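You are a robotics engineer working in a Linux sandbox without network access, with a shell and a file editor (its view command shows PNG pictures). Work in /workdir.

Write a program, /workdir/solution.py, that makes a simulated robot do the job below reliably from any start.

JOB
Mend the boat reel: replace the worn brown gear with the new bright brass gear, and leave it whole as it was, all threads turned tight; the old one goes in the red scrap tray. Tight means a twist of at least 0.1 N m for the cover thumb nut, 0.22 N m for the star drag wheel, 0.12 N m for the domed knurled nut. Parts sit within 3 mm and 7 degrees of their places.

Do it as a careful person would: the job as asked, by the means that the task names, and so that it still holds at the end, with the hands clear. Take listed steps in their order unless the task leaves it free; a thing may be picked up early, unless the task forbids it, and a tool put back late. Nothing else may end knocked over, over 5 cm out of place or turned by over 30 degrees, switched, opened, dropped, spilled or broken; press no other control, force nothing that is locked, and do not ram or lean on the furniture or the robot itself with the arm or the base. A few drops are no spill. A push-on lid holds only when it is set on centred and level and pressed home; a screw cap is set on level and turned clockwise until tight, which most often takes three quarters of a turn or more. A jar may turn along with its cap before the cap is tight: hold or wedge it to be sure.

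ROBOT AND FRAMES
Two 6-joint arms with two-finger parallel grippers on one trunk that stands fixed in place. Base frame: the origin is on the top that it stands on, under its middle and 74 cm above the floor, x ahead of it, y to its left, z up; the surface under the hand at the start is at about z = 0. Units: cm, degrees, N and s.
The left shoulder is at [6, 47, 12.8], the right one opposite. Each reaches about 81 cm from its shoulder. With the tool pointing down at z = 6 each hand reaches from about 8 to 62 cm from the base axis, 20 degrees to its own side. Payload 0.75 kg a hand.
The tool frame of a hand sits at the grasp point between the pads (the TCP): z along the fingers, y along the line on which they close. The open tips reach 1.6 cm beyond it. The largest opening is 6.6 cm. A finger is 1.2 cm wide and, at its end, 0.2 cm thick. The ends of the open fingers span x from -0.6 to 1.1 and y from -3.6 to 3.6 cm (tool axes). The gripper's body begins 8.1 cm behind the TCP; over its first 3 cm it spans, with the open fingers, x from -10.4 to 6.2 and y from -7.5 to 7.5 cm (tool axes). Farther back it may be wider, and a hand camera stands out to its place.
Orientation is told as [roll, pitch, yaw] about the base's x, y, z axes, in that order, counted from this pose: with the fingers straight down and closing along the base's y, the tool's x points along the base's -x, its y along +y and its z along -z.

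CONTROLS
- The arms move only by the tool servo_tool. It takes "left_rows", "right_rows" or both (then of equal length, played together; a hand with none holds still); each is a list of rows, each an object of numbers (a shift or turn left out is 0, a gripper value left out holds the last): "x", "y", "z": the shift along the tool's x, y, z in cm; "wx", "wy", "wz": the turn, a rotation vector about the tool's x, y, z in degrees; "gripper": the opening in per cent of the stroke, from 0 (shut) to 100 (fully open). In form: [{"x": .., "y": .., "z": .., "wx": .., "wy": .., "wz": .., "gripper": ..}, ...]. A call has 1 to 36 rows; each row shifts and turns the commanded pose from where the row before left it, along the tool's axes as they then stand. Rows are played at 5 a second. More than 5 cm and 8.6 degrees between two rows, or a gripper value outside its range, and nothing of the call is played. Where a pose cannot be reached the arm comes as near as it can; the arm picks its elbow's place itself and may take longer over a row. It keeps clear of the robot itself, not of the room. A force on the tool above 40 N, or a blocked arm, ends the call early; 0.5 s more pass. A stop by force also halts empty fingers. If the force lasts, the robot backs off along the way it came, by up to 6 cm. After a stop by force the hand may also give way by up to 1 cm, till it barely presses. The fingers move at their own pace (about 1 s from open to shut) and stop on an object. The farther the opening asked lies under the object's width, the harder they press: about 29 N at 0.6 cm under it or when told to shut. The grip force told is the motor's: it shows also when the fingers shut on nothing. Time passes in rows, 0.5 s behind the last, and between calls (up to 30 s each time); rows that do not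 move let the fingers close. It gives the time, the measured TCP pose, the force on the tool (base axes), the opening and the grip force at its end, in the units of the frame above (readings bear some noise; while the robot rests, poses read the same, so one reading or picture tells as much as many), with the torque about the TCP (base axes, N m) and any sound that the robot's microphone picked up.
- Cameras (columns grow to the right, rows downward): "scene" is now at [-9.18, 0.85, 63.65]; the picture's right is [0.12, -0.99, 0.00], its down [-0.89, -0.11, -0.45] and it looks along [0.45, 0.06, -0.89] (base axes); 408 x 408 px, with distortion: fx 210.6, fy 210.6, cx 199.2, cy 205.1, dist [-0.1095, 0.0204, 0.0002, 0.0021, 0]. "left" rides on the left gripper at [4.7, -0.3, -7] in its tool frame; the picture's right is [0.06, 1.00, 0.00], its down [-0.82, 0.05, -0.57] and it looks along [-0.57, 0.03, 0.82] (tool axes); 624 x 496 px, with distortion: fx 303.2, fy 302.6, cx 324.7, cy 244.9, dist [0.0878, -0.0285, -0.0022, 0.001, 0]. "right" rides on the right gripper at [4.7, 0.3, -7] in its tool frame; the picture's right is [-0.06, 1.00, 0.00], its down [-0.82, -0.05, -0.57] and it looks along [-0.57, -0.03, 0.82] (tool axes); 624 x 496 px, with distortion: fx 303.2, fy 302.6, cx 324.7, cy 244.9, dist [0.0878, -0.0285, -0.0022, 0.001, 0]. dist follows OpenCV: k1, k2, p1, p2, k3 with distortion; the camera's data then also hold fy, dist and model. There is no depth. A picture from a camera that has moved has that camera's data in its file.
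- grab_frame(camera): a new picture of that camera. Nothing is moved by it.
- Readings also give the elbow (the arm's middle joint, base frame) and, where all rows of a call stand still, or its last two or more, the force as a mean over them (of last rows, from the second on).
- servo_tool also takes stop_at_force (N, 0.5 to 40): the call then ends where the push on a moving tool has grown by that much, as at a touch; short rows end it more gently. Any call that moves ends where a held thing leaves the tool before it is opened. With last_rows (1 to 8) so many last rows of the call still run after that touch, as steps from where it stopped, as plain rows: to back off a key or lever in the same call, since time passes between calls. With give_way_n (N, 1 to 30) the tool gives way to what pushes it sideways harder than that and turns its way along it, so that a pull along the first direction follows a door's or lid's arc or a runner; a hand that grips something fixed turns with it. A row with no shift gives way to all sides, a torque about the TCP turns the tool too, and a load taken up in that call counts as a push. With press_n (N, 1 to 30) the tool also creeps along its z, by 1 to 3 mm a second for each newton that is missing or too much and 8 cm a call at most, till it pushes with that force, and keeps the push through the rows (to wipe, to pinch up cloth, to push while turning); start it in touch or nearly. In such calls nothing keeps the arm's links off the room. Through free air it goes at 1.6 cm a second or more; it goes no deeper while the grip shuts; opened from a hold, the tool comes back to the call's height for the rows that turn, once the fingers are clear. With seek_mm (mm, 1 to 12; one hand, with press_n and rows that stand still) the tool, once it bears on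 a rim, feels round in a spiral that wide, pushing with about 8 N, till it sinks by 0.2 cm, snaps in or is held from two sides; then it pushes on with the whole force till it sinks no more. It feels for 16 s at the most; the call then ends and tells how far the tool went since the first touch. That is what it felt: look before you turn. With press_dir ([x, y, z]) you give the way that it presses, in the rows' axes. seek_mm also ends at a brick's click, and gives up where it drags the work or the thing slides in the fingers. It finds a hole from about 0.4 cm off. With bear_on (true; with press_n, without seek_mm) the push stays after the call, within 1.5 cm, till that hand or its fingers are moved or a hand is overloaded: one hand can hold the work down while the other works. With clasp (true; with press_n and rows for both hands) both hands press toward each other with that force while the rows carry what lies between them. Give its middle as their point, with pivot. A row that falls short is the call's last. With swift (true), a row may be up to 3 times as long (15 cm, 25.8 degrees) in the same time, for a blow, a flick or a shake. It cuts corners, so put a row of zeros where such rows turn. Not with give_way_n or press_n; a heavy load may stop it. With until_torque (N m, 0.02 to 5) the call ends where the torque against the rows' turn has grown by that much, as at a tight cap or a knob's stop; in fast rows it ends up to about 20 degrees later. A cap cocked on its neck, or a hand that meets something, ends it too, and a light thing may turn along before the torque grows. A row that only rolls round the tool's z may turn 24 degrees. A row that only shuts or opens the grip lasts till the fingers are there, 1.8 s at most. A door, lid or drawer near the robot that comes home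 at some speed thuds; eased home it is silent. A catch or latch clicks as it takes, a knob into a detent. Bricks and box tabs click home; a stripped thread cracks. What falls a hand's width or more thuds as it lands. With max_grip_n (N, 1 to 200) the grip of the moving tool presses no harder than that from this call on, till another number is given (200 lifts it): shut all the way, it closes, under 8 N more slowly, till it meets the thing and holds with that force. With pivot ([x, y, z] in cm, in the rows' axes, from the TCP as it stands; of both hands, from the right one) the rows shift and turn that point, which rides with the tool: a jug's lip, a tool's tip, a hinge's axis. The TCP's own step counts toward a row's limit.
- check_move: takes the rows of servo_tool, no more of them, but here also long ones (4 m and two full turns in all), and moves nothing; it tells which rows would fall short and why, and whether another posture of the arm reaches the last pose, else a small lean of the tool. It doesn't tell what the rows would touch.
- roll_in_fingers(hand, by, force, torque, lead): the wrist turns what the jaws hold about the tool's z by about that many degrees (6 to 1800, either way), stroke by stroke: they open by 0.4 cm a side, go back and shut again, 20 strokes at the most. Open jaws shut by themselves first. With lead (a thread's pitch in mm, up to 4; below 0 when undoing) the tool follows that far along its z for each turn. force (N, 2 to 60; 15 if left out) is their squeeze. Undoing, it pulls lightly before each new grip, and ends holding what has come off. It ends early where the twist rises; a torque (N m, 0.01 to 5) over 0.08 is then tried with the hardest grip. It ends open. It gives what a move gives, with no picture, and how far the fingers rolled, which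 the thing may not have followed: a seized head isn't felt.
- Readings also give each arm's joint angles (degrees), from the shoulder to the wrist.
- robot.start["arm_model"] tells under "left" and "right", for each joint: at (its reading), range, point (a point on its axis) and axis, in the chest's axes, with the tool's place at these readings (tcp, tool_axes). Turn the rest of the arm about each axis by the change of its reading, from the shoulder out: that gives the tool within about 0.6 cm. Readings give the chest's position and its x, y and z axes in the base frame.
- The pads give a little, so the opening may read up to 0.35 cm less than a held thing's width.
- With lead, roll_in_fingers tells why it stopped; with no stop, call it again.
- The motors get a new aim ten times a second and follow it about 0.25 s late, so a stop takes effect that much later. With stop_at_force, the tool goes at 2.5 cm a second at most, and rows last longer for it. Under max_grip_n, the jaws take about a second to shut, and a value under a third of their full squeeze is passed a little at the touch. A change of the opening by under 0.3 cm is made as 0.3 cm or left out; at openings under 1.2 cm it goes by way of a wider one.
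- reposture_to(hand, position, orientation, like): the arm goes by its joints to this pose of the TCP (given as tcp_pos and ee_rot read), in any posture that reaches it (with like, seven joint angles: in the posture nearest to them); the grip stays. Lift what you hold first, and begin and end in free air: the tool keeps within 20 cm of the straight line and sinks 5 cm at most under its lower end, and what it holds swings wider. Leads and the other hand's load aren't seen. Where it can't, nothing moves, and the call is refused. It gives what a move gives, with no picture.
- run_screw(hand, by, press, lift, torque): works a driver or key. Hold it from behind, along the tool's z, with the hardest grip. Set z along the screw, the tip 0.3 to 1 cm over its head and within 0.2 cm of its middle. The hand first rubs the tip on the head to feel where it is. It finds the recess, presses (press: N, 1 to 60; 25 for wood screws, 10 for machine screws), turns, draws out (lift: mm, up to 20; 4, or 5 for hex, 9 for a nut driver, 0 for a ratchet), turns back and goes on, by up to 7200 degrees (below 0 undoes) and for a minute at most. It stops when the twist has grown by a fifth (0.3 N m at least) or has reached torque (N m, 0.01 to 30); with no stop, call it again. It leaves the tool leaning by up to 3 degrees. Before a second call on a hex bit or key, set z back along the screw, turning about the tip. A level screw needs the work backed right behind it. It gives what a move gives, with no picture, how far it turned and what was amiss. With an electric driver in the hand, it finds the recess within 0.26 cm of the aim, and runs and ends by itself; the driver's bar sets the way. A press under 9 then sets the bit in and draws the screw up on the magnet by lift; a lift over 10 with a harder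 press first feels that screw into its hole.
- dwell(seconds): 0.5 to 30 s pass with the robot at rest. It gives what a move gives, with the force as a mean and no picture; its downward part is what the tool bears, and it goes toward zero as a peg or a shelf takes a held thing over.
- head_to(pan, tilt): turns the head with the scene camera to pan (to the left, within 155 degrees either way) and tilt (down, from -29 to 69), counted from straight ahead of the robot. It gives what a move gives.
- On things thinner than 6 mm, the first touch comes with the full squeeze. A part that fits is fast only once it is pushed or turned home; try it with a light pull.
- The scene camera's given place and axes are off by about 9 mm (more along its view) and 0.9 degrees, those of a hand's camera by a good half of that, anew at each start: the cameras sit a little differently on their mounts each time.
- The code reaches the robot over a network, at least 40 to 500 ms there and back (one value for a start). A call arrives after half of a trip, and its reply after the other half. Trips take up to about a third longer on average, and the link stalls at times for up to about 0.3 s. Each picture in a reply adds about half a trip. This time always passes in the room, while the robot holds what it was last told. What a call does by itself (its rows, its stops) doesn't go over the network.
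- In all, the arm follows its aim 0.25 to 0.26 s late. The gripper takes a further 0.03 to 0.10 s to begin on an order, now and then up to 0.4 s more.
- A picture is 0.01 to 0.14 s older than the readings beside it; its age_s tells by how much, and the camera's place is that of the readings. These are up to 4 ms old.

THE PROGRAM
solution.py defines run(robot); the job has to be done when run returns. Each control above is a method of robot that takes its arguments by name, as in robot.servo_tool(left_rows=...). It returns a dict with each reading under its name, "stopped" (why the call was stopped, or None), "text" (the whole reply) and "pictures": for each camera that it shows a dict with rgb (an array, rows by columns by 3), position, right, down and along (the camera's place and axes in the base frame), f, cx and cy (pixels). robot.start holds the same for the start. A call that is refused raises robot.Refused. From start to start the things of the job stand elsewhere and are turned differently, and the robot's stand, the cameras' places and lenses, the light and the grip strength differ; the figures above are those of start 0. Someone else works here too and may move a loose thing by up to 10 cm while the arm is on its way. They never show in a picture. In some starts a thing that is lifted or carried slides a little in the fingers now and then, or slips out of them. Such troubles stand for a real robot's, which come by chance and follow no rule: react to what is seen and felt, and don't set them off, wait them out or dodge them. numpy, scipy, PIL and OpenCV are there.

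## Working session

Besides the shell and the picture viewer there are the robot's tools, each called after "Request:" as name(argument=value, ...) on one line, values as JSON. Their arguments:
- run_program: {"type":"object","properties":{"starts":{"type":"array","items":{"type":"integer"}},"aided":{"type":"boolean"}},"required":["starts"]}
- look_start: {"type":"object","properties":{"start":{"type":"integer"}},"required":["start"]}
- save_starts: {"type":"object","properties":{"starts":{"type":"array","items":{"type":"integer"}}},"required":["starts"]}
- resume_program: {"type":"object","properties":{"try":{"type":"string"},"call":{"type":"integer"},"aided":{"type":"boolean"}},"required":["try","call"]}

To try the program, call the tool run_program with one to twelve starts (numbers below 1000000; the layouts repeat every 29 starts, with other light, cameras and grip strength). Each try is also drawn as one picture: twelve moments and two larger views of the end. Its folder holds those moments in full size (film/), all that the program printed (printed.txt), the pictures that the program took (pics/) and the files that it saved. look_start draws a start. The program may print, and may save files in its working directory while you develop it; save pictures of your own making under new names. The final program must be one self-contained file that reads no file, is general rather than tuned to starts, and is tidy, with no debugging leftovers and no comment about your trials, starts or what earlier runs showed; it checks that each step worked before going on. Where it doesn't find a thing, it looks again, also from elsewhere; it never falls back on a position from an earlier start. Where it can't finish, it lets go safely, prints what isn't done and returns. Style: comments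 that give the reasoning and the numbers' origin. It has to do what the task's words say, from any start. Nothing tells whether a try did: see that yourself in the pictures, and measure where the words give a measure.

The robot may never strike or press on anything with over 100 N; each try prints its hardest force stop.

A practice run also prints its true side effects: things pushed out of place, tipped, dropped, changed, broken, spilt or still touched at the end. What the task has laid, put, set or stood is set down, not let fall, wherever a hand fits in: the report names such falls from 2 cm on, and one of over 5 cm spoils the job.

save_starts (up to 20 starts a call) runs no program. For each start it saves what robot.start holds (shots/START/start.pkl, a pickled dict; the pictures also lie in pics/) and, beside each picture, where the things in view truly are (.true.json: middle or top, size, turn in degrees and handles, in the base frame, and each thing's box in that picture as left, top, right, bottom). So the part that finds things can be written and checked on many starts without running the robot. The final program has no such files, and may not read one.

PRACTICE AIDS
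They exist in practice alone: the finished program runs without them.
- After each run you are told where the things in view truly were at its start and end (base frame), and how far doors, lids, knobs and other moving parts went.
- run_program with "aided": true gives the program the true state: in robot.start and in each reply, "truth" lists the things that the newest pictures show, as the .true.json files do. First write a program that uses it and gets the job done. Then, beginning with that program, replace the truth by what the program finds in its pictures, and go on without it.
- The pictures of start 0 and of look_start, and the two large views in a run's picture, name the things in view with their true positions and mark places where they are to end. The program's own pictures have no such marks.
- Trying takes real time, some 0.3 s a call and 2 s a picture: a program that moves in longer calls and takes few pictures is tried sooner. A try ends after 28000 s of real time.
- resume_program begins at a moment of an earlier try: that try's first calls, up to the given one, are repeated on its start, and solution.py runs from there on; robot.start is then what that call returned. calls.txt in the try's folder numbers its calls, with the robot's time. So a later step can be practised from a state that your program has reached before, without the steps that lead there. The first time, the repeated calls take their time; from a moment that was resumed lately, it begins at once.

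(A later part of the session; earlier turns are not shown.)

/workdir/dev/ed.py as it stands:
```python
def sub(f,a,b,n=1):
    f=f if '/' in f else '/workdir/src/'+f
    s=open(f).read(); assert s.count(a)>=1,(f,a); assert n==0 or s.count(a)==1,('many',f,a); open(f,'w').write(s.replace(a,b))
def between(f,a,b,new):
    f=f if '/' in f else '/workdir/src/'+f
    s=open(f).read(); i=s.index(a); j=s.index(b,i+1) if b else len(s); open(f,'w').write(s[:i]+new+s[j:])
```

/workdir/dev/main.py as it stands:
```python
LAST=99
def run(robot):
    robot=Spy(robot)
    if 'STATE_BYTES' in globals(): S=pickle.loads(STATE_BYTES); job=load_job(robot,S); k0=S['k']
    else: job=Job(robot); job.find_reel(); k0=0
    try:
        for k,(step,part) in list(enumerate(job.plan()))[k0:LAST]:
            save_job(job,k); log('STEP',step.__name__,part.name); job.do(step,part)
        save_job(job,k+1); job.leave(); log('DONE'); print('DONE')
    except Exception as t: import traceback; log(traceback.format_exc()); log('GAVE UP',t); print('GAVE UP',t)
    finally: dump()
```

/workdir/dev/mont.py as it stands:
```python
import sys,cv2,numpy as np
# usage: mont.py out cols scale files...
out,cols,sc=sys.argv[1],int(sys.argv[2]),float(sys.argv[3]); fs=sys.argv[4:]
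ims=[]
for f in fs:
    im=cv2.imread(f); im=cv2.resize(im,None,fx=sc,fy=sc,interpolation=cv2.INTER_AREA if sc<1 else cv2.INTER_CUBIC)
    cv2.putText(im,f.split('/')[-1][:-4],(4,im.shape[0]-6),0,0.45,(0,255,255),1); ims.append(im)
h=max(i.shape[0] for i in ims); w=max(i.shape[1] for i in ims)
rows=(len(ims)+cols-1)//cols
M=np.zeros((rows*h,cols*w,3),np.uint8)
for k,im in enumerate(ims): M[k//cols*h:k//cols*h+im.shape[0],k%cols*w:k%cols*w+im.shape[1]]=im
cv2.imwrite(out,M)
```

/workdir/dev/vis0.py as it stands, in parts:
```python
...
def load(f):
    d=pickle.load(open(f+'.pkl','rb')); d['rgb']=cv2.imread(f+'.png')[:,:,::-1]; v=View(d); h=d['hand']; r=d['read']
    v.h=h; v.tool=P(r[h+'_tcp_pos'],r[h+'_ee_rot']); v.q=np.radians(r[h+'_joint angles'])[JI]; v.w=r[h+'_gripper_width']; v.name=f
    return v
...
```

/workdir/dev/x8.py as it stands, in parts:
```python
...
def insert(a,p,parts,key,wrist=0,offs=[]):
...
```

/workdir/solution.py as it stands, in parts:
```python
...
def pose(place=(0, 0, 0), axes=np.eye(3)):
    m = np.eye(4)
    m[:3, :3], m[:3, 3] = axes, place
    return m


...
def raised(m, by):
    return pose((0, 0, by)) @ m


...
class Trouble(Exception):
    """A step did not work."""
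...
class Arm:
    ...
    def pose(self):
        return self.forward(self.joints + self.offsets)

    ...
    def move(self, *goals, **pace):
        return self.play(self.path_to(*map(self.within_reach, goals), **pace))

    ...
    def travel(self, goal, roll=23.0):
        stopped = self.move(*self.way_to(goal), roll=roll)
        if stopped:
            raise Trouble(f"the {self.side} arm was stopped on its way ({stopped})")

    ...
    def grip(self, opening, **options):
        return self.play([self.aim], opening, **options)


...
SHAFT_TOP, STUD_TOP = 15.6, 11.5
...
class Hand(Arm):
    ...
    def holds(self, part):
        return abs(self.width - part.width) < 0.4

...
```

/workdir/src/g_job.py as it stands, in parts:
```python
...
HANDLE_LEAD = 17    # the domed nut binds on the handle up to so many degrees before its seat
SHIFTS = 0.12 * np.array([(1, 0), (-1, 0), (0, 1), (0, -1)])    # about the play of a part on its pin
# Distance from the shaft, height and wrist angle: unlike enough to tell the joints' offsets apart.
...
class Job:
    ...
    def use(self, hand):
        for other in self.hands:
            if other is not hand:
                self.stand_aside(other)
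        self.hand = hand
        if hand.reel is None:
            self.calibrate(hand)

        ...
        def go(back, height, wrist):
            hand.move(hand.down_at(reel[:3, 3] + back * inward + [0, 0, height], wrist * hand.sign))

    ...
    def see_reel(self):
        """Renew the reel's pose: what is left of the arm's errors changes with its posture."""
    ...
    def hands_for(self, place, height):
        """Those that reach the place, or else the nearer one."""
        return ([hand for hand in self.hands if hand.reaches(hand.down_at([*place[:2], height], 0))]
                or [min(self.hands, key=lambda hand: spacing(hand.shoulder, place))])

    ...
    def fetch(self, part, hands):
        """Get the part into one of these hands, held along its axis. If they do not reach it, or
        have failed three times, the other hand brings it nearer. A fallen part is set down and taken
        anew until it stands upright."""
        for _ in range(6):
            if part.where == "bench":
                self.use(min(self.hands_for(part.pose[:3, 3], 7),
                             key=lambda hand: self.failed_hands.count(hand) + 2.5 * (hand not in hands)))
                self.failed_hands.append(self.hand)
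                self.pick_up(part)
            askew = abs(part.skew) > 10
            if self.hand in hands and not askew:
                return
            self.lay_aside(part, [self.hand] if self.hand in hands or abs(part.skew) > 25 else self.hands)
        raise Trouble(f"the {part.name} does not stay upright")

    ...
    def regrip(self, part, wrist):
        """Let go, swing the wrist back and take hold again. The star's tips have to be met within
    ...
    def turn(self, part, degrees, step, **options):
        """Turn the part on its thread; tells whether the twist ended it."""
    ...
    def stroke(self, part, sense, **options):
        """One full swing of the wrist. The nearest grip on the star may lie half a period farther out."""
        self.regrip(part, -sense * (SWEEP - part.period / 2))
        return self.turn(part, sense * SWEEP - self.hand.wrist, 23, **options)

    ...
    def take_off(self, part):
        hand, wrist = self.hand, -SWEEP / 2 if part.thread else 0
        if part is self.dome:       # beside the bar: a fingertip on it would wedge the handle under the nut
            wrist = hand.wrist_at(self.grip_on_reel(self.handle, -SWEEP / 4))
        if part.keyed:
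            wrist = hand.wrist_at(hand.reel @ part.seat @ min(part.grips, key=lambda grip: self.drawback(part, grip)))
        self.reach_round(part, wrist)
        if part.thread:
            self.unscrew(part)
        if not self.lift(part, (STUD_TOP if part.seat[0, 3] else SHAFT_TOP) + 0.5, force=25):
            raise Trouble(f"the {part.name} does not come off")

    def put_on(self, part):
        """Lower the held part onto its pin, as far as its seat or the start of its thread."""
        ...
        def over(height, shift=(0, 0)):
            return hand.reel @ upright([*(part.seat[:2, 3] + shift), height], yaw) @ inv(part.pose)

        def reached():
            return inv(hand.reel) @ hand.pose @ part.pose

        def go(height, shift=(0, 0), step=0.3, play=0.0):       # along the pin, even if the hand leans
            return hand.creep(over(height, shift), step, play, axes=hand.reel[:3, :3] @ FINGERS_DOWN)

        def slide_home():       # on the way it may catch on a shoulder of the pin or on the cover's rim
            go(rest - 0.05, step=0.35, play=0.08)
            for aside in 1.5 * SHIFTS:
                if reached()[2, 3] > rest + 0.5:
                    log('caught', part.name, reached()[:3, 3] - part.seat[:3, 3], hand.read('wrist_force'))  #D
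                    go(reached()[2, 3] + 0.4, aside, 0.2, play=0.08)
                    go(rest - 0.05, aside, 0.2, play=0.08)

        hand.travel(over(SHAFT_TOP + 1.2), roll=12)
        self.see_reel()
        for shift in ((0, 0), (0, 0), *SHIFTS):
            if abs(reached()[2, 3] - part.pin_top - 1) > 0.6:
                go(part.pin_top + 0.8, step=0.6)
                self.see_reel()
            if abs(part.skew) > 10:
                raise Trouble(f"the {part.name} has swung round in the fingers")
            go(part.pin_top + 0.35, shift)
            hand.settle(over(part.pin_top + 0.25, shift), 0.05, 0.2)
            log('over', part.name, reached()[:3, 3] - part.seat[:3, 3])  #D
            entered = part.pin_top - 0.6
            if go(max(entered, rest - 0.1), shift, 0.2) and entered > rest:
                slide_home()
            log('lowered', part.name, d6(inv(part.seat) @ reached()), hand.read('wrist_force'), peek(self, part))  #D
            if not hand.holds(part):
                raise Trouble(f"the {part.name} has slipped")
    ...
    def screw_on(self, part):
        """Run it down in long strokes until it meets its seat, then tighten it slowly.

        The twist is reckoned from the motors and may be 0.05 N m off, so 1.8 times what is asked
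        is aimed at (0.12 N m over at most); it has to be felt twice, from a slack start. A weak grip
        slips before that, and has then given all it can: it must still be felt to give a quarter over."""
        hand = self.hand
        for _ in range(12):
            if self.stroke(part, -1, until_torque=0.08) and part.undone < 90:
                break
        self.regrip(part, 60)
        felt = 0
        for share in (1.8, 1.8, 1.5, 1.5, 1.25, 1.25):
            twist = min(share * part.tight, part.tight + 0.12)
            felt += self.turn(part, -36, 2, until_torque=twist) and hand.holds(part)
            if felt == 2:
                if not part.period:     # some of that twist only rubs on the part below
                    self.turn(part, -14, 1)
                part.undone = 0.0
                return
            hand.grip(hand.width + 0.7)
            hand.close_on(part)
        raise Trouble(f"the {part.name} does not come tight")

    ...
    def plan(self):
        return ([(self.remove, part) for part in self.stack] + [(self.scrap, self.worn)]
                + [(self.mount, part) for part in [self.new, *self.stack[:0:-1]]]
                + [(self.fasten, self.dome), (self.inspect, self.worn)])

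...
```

View /workdir/m.png

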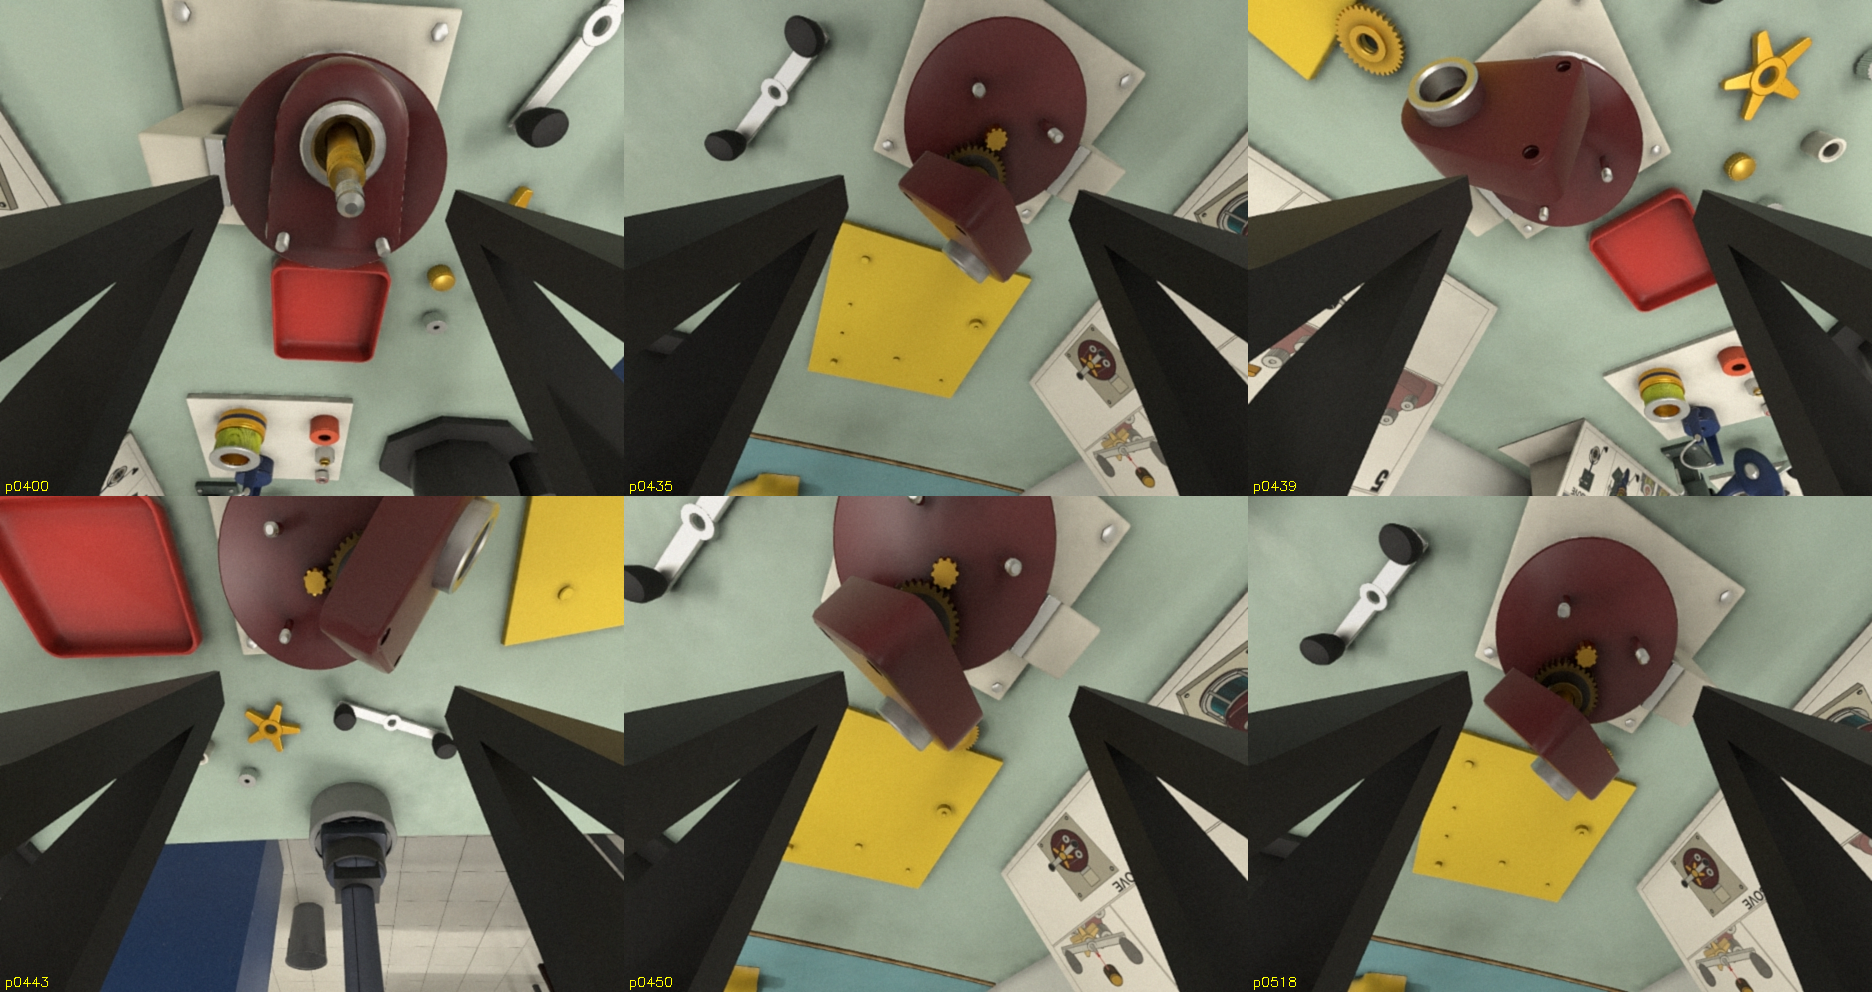

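```bash
cd /workdir && cat dev/hooks.py | head -70; cat dev/tr.py; python3 dev/tr.py runs/088_start4019 408 432 2>&1 | cut -c1-250
```

```text
import pickle, time
np.set_printoptions(precision=2,suppress=True,linewidth=200)
LOG=None; NPIC=[0]; NCALL=[0]
def log(*a):
    global LOG
    if LOG is None: LOG=open('log.txt','w')
    print(f'[{NCALL[0]}]',*a,file=LOG); LOG.flush()
def d6(M): return np.r_[M[:3,3],np.degrees(rotvec(M))]
def err6(a,G): return np.r_[a.pose[:3,3]-G[:3,3],np.degrees(rotvec(a.pose@inv(G)))]
def extra(r): return ' | '.join(l for l in r['text'].split('\n') if not l.startswith(('left_','right_','time','chest','head','left joints','right joints','taken','stops so far')))
class Spy:
    def __init__(s,r): s.r=r; s.start=r.start; s.Refused=r.Refused; s.truth=r.start.get('truth'); s.pic=None
    def __getattr__(s,n):
        def f(**k):
            r=getattr(s.r,n)(**k); NCALL[0]+=1
            if n=='grab_frame': s.truth=r.get('truth'); s.pic=r['pictures'][k['camera']]
            e=extra(r)[:90] if n=='check_move' and 'short' in r['text'] else '' if n=='check_move' else extra(r)
            if e: log('   >>',n,{a:b for a,b in k.items() if 'rows' not in a},e)
            return r
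        return f
_look=Hand.look
def look(s):
    v=_look(s); p=s.robot.pic; v.name=f'p{NCALL[0]:04d}'; v.raw=p['rgb']
    d={k:x for k,x in p.items() if k!='rgb'}; d.update(truth=s.robot.truth,side=s.side,joints=s.joints,offsets=s.offsets,mount=s.mount,place=v.place,width=s.width,tool=s.pose,reel=getattr(s,'reel',None))
    pickle.dump(d,open(v.name+'.pkl','wb')); cv2.imwrite(v.name+'.png',p['rgb'][:,:,::-1])
    return v
Hand.look=look
def tr(a,*names): return [(t['name'][:9],t['centre'],t['yaw'],t['tilt']) for t in a.robot.truth or [] if 'centre' in t and any(n in t['name'] for n in names)]
def sh(a,tag):
    m=inv(a.reel)@a.pose if getattr(a,'reel',None) is not None else a.pose
    log(tag,'t',a.reply['time'],m[:3,3],'tilt',np.degrees(m[:2,2]),'yaw %.1f'%yaw_of(m),'F',a.read('wrist_force'),'Tz',a.read('wrist_torque')[2],'w',a.width,a.read('gripper_force'))
REC=[]
_play=Arm.play
def play(s,path,opening=None,**k):
    q0=s.joints.copy(); a0=s.aim.copy(); r=_play(s,path,opening,**k)
    m,J=s.forward(s.joints,True); J=J.copy(); J[:3]/=100
    w=np.r_[s.read('wrist_force'),s.read('wrist_torque')]
    REC.append(dict(n=NCALL[0],side=s.side,t=s.reply['time'],q0=q0,a0=a0,path=np.array(path),q=s.joints.copy(),w=w,tau=J.T@w,J=J,m=m,stopped=r,k=k,opening=opening,width=s.width,tag=TAG[0]))
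    return r
TAG=['']
Arm.play=play
def dump(): pickle.dump(REC,open('rec.pkl','wb'))
import base64,zlib
def save_state(name,**objs):
    keep={}
    for k,o in objs.items(): keep[k]={a:b for a,b in o.__dict__.items() if a not in('robot','reply')} if hasattr(o,'__dict__') else o
    keep['n']=NCALL[0]; pickle.dump(keep,open(f'state_{name}.pkl','wb')); log('CHECKPOINT',name); dump()
def load_hand(robot,d):
    h=object.__new__(Hand); h.__dict__.update(d); h.robot=robot; h.reply=robot.start
    h.limits=Hand(robot.first,h.side).limits if 0 else np.radians(np.array([[-175,175],[-104,70],[2,178],[-175,175],[9,126],[-175,175]])+[6,-6])
    if 'senses' not in d:
        h.frame=pose(); h.senses=k=np.array([1,1,1,1,1,h.sign]); h.axes=h.axes*k[:,None]
        for n in('zero','joints','aim','pushed','offsets'): setattr(h,n,getattr(h,n)*k)
    return h
KEYS={'domed nut':'domed','handle':'twin','star drag wheel':'star','spacer sleeve':'sleeve','far thumb nut':'thumb','near thumb nut':'thumb','cover':'case','worn gear':'worn','new gear':'bright'}
def truth(job,part): return 'TRUE '+' '.join(f"{t['centre']} y{t['yaw']:.0f} t{t['tilt']}" for t in job.robot.truth or [] if 'centre' in t and KEYS[part.name] in t['name'])
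PEEK=[False]
def peek(job,part):
    if not PEEK[0]: return ''
    return job.hand.look().name+' '+truth(job,part)
def TWISTS(part): return [1.5*part.tight]*2
def save_job(job,k):
    H=[{a:b for a,b in h.__dict__.items() if a not in('robot','reply')} for h in job.hands]
    o=job.overview
    pickle.dump(dict(H=H,hand=job.hands.index(job.hand),parts=[(p.where,p.pose) for p in job.parts],undone=[p.undone for p in job.parts],reel=job.reel,tray=job.tray,err=job.scene_error,bare=o.bare,foreign=o.foreign,k=k,n=NCALL[0]),open(f'state_{k}.pkl','wb')); log('CHECKPOINT',k,'t',job.hand.reply['time']); dump()
def load_job(robot,S):
    job=Job(robot); job.hands=[load_hand(robot,h) for h in S['H']]; job.hand=job.hands[S['hand']]; NCALL[0]=S['n']
    for p,x,u in zip(job.parts,S['parts'],S.get('undone',[0]*9)): p.is_at(*x); p.undone=u
    job.reel,job.tray,job.scene_error=S['reel'],S['tray'],S['err']; job.overview=object.__new__(Overview); job.overview.bare,job.overview.foreign=S['bare'],S['foreign']; return job
def why():
import sys,glob,pickle
last=None
for f in sorted(glob.glob('/workdir/runs/'+sys.argv[1]+'/p????.pkl')):
    d=pickle.load(open(f,'rb')); t=[(t['centre'],t['yaw'],t['tilt']) for t in d['truth'] or [] if 'centre' in t and sys.argv[2] in t['name']]
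    if t and t!=last: print(f[-9:-4],t,'hand',d['tool'][:3,3].round(1)); last=t
```

```bash
cd /workdir && cat > dev/rec.py <<'E'
import sys,pickle,numpy as np
np.set_printoptions(precision=2,suppress=True,linewidth=200)
R=pickle.load(open(sys.argv[1]+'/rec.pkl','rb')); a,b=map(int,sys.argv[2:4])
for r in R:
    if a<=r['n']<=b: print(r['n'],r['side'][0],r['t'],r['m'][:3,3],'z',np.degrees(r['m'][:2,2]),'F',r['w'][:3],'T',r['w'][3:],'w',r['width'],len(r['path']),(r['stopped'] or '')[:30])
E
python3 dev/rec.py runs/088_start4019 405 432; cat runs/088_start4019/printed.txt | head; python3 dev/mont.py m.png 3 1 runs/088_start4019/film/*0[5-9]*.png 2>&1 | tail -1; ls runs/088_start4019/film runs/088_start4019/pics | head -30
```

```text
405 l 645.6 [26.97  1.43 11.45] z [-3.4  -0.61] F [ 2.5 -6.7  4. ] T [ 0.22  0.21 -0.01] w 6.6 1 
406 l 646.5 [26.97  1.42 11.07] z [-3.3  -0.81] F [ 4.6 -7.2  3.5] T [ 0.24  0.17 -0.01] w 6.6 1 
407 l 647.3 [26.95  1.43 10.63] z [-3.3 -0.9] F [ 4.4 -6.2  3.9] T [0.26 0.16 0.01] w 6.6 1 
408 l 648.2 [26.95  1.43 10.62] z [-3.2 -0.9] F [ 1.6 -0.5  2.8] T [ 0.18  0.14 -0.04] w 6.6 1 
409 l 649.9 [26.95  1.43 10.62] z [-3.2 -0.9] F [ 0.2 -0.8  2.5] T [ 0.2   0.14 -0.08] w 4.96 3 
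410 l 650.8 [26.92  1.48 10.77] z [-3.3 -0.7] F [-4.7 10.3 -6.5] T [-0.37 -0.15  0.01] w 4.96 1 
411 l 651.6 [26.93  1.47 11.03] z [-3.3 -0.6] F [-5.  12.5 -5.6] T [-0.34 -0.12 -0.02] w 4.96 1 
412 l 652.5 [26.9   1.49 11.62] z [-3.5  -0.39] F [-6.1 13.2 -4.9] T [-0.3  -0.09  0.03] w 5.12 1 
413 l 653.9 [26.86  1.46 11.87] z [-3.6  -0.37] F [-4.9 11.6 -5.7] T [-0.31 -0.21  0.04] w 4.96 1 
414 l 654.9 [26.86  1.48 12.07] z [-3.3  -0.08] F [-4.  10.1 -6.4] T [-0.39 -0.17  0.01] w 4.96 1 
415 l 655.8 [26.9   1.46 12.52] z [-3.6  -0.19] F [-4.3  9.1 -6.6] T [-0.31 -0.3  -0.02] w 4.96 1 
416 l 656.6 [26.9   1.44 13.09] z [-3.7 -0. ] F [-4.9  9.3 -7. ] T [-0.43 -0.2   0.02] w 4.96 1 
417 l 657.5 [26.87  1.46 13.64] z [-3.7   0.11] F [-4.1 10.9 -6.4] T [-0.41 -0.18  0.06] w 4.96 1 
418 l 658.4 [26.86  1.48 14.22] z [-3.79  0.25] F [-7.  12.3 -6.9] T [-0.37 -0.16  0.09] w 4.96 1 
419 l 659.2 [26.83  1.49 14.41] z [-3.69  0.36] F [-2.9  7.9 -6. ] T [-0.2  -0.03 -0.01] w 4.96 1 
420 l 660.1 [26.79  1.5  14.76] z [-3.79  0.43] F [-5.5 12.4 -7. ] T [-0.25 -0.2   0.01] w 4.96 1 
421 l 660.9 [26.85  1.45 15.42] z [-3.69  0.34] F [-7.4 13.6 -6.3] T [-0.24 -0.19  0.01] w 4.96 1 
422 l 661.8 [26.81  1.5  15.73] z [-3.79  0.44] F [-6.5 12.6 -6.1] T [-0.23 -0.21  0.03] w 4.96 1 
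423 l 662.7 [26.87  1.45 16.47] z [-3.7   0.24] F [-7.7 14.8 -6.9] T [-0.24 -0.22 -0.01] w 4.96 1 
424 l 663.6 [26.82  1.48 16.81] z [-3.79  0.25] F [-6.6 13.  -7.5] T [-0.26 -0.19  0.01] w 4.96 1 
425 l 664.4 [26.9   1.47 17.48] z [-3.7   0.05] F [-7.8 14.2 -7.1] T [-0.22 -0.19  0.04] w 4.96 1 
426 l 665.3 [26.96  1.48 17.79] z [-3.5  -0.06] F [-6.8 13.6 -7.9] T [-0.29 -0.07  0.  ] w 4.96 1 
427 l 666.2 [26.95  1.45 18.6 ] z [-3.4  -0.23] F [-8.6 14.5 -7.2] T [-0.17 -0.16  0.  ] w 4.96 1 
429 l 669.5 [26.03  2.44 18.87] z [-3.53 -0.67] F [-7.5 15.5 -7.3] T [-0.16 -0.11  0.01] w 3.98 23 stopped in row 10 (left hand):
430 l 670.8 [26.15  2.21 18.79] z [-3.61 -0.73] F [-6.  12.7 -3.5] T [ 0.21  0.11 -0.01] w 6.57 1 
431 l 672.5 [26.38  2.1  21.16] z [-3.7   0.23] F [-7.8 15.9 -6.5] T [-0.13  0.03  0.  ] w 6.57 5 
Traceback (most recent call last):
  File "solution.py", line 2073, in run
    save_job(job,k); log('STEP',step.__name__,part.name); job.do(step,part)
                                                          ~~~~~~^^^^^^^^^^^
  File "solution.py", line 1942, in do
    return step(part)
runs/088_start4019/film:
00_0s.png
01_45s.png
02_96s.png
03_159s.png
04_262s.png
05_410s.png
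06_565s.png
07_745s.png
08_932s.png
09_1170s.png
10_1457s.png
11_1725s.png

runs/088_start4019/pics:
000_left.json
000_left.png
000_right.json
000_right.png
000_scene.json
000_scene.png
005_scene.json
005_scene.png
009_left.json
009_left.png
011_left.json
011_left.png
013_left.json
013_left.png
016_left.json
```

```bash
cd /workdir && grep -h CURVE runs/088_start401[247]/log.txt | cut -c1-230; cat dev/ed.py; cat mk.sh final.sh; cat dev/depth.py
```

```text
[740] CURVE on (grip 33.0) near thumb nut -20/0.08* -20/0.18* -20/0.18* -21/0
[837] CURVE on (grip 32.8) far thumb nut -21/0.08* -21/0.18* -21/0.18* -21/0
[859] CURVE again near thumb nut -26/0.18* -33/0
[883] CURVE undo near thumb nut -33:-15 -33:-21 -32:-23 -32:-23 -32:-23 -31:-18 -31:-22 -29:-27 -26:-24 -22:-16 -18:-14
[907] CURVE do near thumb nut -19:19 -22:24 -25:22 -27:32 -28:25 -28:21 -28:22 -28:16 -29:29 -31:31 -33:39 -34:32
[926] CURVE again far thumb nut -22/0.18* -23/0
[950] CURVE undo far thumb nut -22:-22 -22:-20 -22:-19 -21:-32 -18:-28 -14:-24 -10:-17 -6:-15 -2:-15 2:-13 6:-9
[974] CURVE do far thumb nut 3:13 0:17 -3:20 -5:15 -6:23 -6:17 -7:29 -8:35 -11:29 -14:39 -17:39 -19:46
[1135] CURVE on (grip 32.8) star drag wheel 45/0.08 25/0.08* 8/0.34* 7/0.34*
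[1167] CURVE more star drag wheel 5/0.4* w5.46 3/0.45* w5.46 2/0.5 w4.42 1/0.55 w4.42
[1196] CURVE undo star drag wheel 2:-57 6:-48 10:-40 14:-30 19:-26 23:-22 27:-14 31:-6 35:-7 39:-7
[822] CURVE on (grip 32.9) near thumb nut -9/0.08* -10/0.18* -9/0.18* -10/0
[948] CURVE on (grip 33.4) far thumb nut -37/0.08 -145/0.08* -145/0.18* -145/0.18* -146/0
[969] CURVE again near thumb nut -11/0.18* -17/0
[993] CURVE undo near thumb nut -17:-17 -17:-23 -14:-23 -10:-17 -6:-20 -2:-13 2:-10 6:-7 10:-5 14:-1 18:-6
[1017] CURVE do near thumb nut 15:5 11:11 7:8 3:8 -1:15 -4:16 -8:27 -10:21 -13:30 -16:32 -18:36 -19:35
[1036] CURVE again far thumb nut -146/0.18* -147/0
[1060] CURVE undo far thumb nut -146:-27 -146:-22 -146:-19 -145:-16 -145:-21 -145:-29 -141:-29 -137:-19 -133:-24 -129:-15 -125:-10
[1084] CURVE do far thumb nut -128:13 -131:16 -134:23 -136:27 -138:27 -141:35 -144:33 -145:36 -146:30 -146:23 -146:27 -147:34
[1251] CURVE on (grip 33.2) star drag wheel 32/0.08 22/0.08* 8/0.34* 6/0.34*
[1285] CURVE more star drag wheel 4/0.4* w5.46 2/0.45* w5.47 3/0.5 w4.48 2/0.55 w4.46
[1318] CURVE undo star drag wheel 3:-51 7:-49 11:-37 15:-30 19:-26 24:-19 28:-13 32:-12 36:-11 40:-9
[736] CURVE on (grip 29.8) near thumb nut -7/0.08* -7/0.18* -7/0.18* -8/0
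[835] CURVE on (grip 30.3) far thumb nut -13/0.08* -13/0.18* -13/0.18* -14/0
[863] CURVE again near thumb nut -14/0.18* -19/0
[887] CURVE undo near thumb nut -19:-19 -19:-19 -19:-21 -19:-25 -18:-27 -18:-16 -18:-17 -17:-27 -15:-29 -11:-13 -7:-19
[911] CURVE do near thumb nut -8:20 -10:27 -12:31 -13:27 -13:26 -13:15 -13:20 -14:25 -16:35 -19:31 -19:34 -20:33
[938] CURVE again far thumb nut -14/0.18* -15/0
[962] CURVE undo far thumb nut -15:-23 -14:-22 -14:-22 -14:-21 -14:-27 -10:-21 -6:-19 -2:-16 3:-11 7:-6 11:-6
[986] CURVE do far thumb nut 7:3 -2:19 -3:10 -4:16 -6:17 -8:26 -11:29 -12:26 -12:20 -13:18 -13:18 -13:16
[1194] CURVE on (grip 29.8) star drag wheel 37/0.08 22/0.08* 20/0.34 18/0.08* 10/0.34* 8/0.34*
[1232] CURVE more star drag wheel 4/0.4* w5.47 3/0.45 w4.49 2/0.5 w4.41 1/0.55 w4.52
[1261] CURVE undo star drag wheel 2:-55 5:-43 10:-39 14:-31 18:-25 22:-16 27:-10 30:-8 35:-6 38:-9
def sub(f,a,b,n=1):
    f=f if '/' in f else '/workdir/src/'+f
    s=open(f).read(); assert s.count(a)>=1,(f,a); assert n==0 or s.count(a)==1,('many',f,a); open(f,'w').write(s.replace(a,b))
def between(f,a,b,new):
    f=f if '/' in f else '/workdir/src/'+f
    s=open(f).read(); i=s.index(a); j=s.index(b,i+1) if b else len(s); open(f,'w').write(s[:i]+new+s[j:])
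#!/bin/bash
cd /workdir; cat src/[a-g]_*.py dev/hooks.py "$@" > solution.py; python3 -m py_compile solution.py
#!/bin/bash
cd /workdir; python3 - <<'PY'
import glob,re
s='\n\n\n'.join(''.join(l for l in open(f) if not l.rstrip().endswith('#D')).strip('\n') for f in sorted(glob.glob('src/[a-h]_*.py')))+'\n'
open('solution.py','w').write(s)
PY
python3 -m py_compile solution.py; grep -n "log(\|truth\|view\.name\|peek" solution.py | grep -v np.log; wc -l solution.py
import sys,glob,re,pickle,numpy as np
KEY={'domed nut':'domed','star drag wheel':'star','far thumb nut':'thumb','near thumb nut':'thumb'}
def T(run,p,key,pick):
    d=pickle.load(open(f'{run}/{p}.pkl','rb')); ts=[t for t in d['truth'] or [] if 'centre' in t and key in t['name']]
    return min(ts,key=lambda t:np.linalg.norm(np.array(t['centre'][:2])-d['tool'][:2,3])) if ts else None
for run in sorted(sum((glob.glob(f'runs/{r}_*') for r in sys.argv[1:]),[])):
    try: L=open(run+'/log.txt').read()
    except: continue
    row=[]
    for name,key in KEY.items():
        m=re.search(rf'STEP (?:mount|fasten) {name}\n(.*?)CHECKPOINT',L,re.S)
        if not m: continue
        s=m.group(1); a=re.findall(rf'inhand (p\d+) {name}',s); b=re.findall(rf'onpin (p\d+) {name}',s)
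        if not a or not b: continue
        try: A,B=T(run,a[-1],key,0),T(run,b[-1],key,0)
        except Exception as e: continue
        if A and B:
            row.append(f"{name[:4]} {(B['yaw']-A['yaw']+180)%360-180:5.0f}")
            if key=='domed':
                H0,H1=T(run,a[-1],'twin',0),T(run,b[-1],'twin',0); row[-1]+=f" (h t{H0['tilt']} z{H0['centre'][2]} y{H0['yaw']:.0f}>{H1['yaw']:.0f} z{H1['centre'][2]})"
    if row: print(run[5:].ljust(14),' | '.join(row))
```

```bash
cd /workdir && python3 - <<'E'
import sys; sys.path.insert(0,'dev')
from ed import *
sub('g_job.py','''SHIFTS = 0.12''','''HEADROOM = 3.5      # a part is carried so far above the shaft, for it may slide or swing down in the fingers
SHIFTS = 0.12''')
sub('g_job.py','''            raise Trouble(f"the {part.name} does not come off")
''','''            raise Trouble(f"the {part.name} does not come off")
        hand.move(raised(hand.pose, HEADROOM - 0.5), step=1)
''')
sub('g_job.py','''        hand.travel(over(SHAFT_TOP + 1.2), roll=12)
        self.see_reel()
        for shift in ((0, 0), (0, 0), *SHIFTS):
            if abs(reached()[2, 3] - part.pin_top - 1) > 0.6:
                go(part.pin_top + 0.8, step=0.6)
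                self.see_reel()
            if abs(part.skew) > 10:
                raise Trouble(f"the {part.name} has swung round in the fingers")
''','''        def take_aim():
            self.see_reel()
            if abs(part.skew) > 10:
                raise Trouble(f"the {part.name} has swung round in the fingers")

        hand.travel(over(SHAFT_TOP + HEADROOM), roll=12)
        take_aim()
        hand.move(over(SHAFT_TOP + 1.2), step=1)
        take_aim()
        for shift in ((0, 0), (0, 0), *SHIFTS):
            if abs(reached()[2, 3] - part.pin_top - 1) > 0.6:
                go(part.pin_top + 0.8, step=0.6)
                take_aim()
''')
sub('g_job.py','''                self.use(min(self.hands_for(part.pose[:3, 3], 7),
                             key=lambda hand: self.failed_hands.count(hand) + 2.5 * (hand not in hands)))
                self.failed_hands.append(self.hand)
''','''                self.failed_hands.append(min(self.hands_for(part.pose[:3, 3], 7),
                                             key=lambda hand: self.failed_hands.count(hand) + 2.5 * (hand not in hands)))
                self.use(self.failed_hands[-1])
''')
between('g_job.py','''        The twist is reckoned from the motors and may be''','''        raise Trouble(f"the {part.name} does not come tight")''','''        The twist is reckoned from the motors, and the rubbing of the parts below shows in it, so 1.8
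        times what is asked is aimed at; it has to be felt twice, each time from a fresh grip. A weak
        grip slips before that, and has then given all it can: it must still be felt to give a quarter over."""
        for _ in range(12):
            if self.stroke(part, -1, until_torque=0.08) and part.undone < 90:
                break
        felt = 0
        for share in (1.8, 1.8, 1.5, 1.5, 1.25, 1.25):
            self.regrip(part, 60)
            felt += self.turn(part, -36, 2, until_torque=share * part.tight) and self.hand.holds(part)
            if felt == 2:
                if not part.period:     # a round nut is turned on till the pads slip
                    self.turn(part, -14, 1)
                part.undone = 0.0
                return
''')
sub('g_job.py','''        return ([(self.remove, part) for part in self.stack] + [(self.scrap, self.worn)]
                + [(self.mount, part) for part in [self.new, *self.stack[:0:-1]]]
                + [(self.fasten, self.dome), (self.inspect, self.worn)])''','''        """The second thumb nut draws the cover down and so slackens the first, which gets another turn."""
        dome, handle, star, sleeve, far_nut, near_nut, cover = self.stack
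        return ([(self.remove, part) for part in self.stack] + [(self.scrap, self.worn)]
                + [(self.mount, part) for part in (self.new, cover, near_nut, far_nut, near_nut, sleeve, star, handle)]
                + [(self.fasten, dome), (self.inspect, self.worn)])''')
E
./final.sh; awk 'length>120' solution.py; cat dev/sum.py
```

```text
1961 solution.py
                                             key=lambda hand: self.failed_hands.count(hand) + 2.5 * (hand not in hands)))
import sys,glob,re,os
for d in sorted(sum([glob.glob('/workdir/runs/'+a+'_start*') for a in sys.argv[1:]],[]),key=lambda d:(d.split('_')[0],int(d.split('start')[-1]))):
    if not os.path.exists(d+'/log.txt'): print(d,'no log'); continue
    L=open(d+'/log.txt').read().split('\n')
    print('==',d.split('/')[-1],L[0].split()[2],L[-2][:100]); last=None; n=0; shown=0
    for l in L:
        if re.search('TROUBLE|heard|left the tool|out of reach|force on|was blocked',l):
            l=re.sub(r'\s+>> \w+ \{.*?\}','',l).replace('; the commanded pose is now the measured one','')
            k=re.sub(r'[\d.]+','',l)
            if k!=last and shown<9: print('  ',l[:130]); shown+=1
            last=k
```

```bash
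cd /workdir && python3 - <<'E'
import sys; sys.path.insert(0,'dev')
from ed import *
sub('g_job.py','''                self.failed_hands.append(min(self.hands_for(part.pose[:3, 3], 7),
                                             key=lambda hand: self.failed_hands.count(hand) + 2.5 * (hand not in hands)))
                self.use(self.failed_hands[-1])
''','''                chosen = min(self.hands_for(part.pose[:3, 3], 7),
                             key=lambda hand: self.failed_hands.count(hand) + 2.5 * (hand not in hands))
                self.failed_hands.append(chosen)
                self.use(chosen)
''')
sub('g_job.py','The second thumb nut draws the cover down and so slackens the first, which gets another turn.','The second thumb nut may draw the cover down and slacken the first, so that one is done again.')
E
./final.sh; awk 'length>120' solution.py; ./mk.sh dev/main.py
```

```text
1962 solution.py
```

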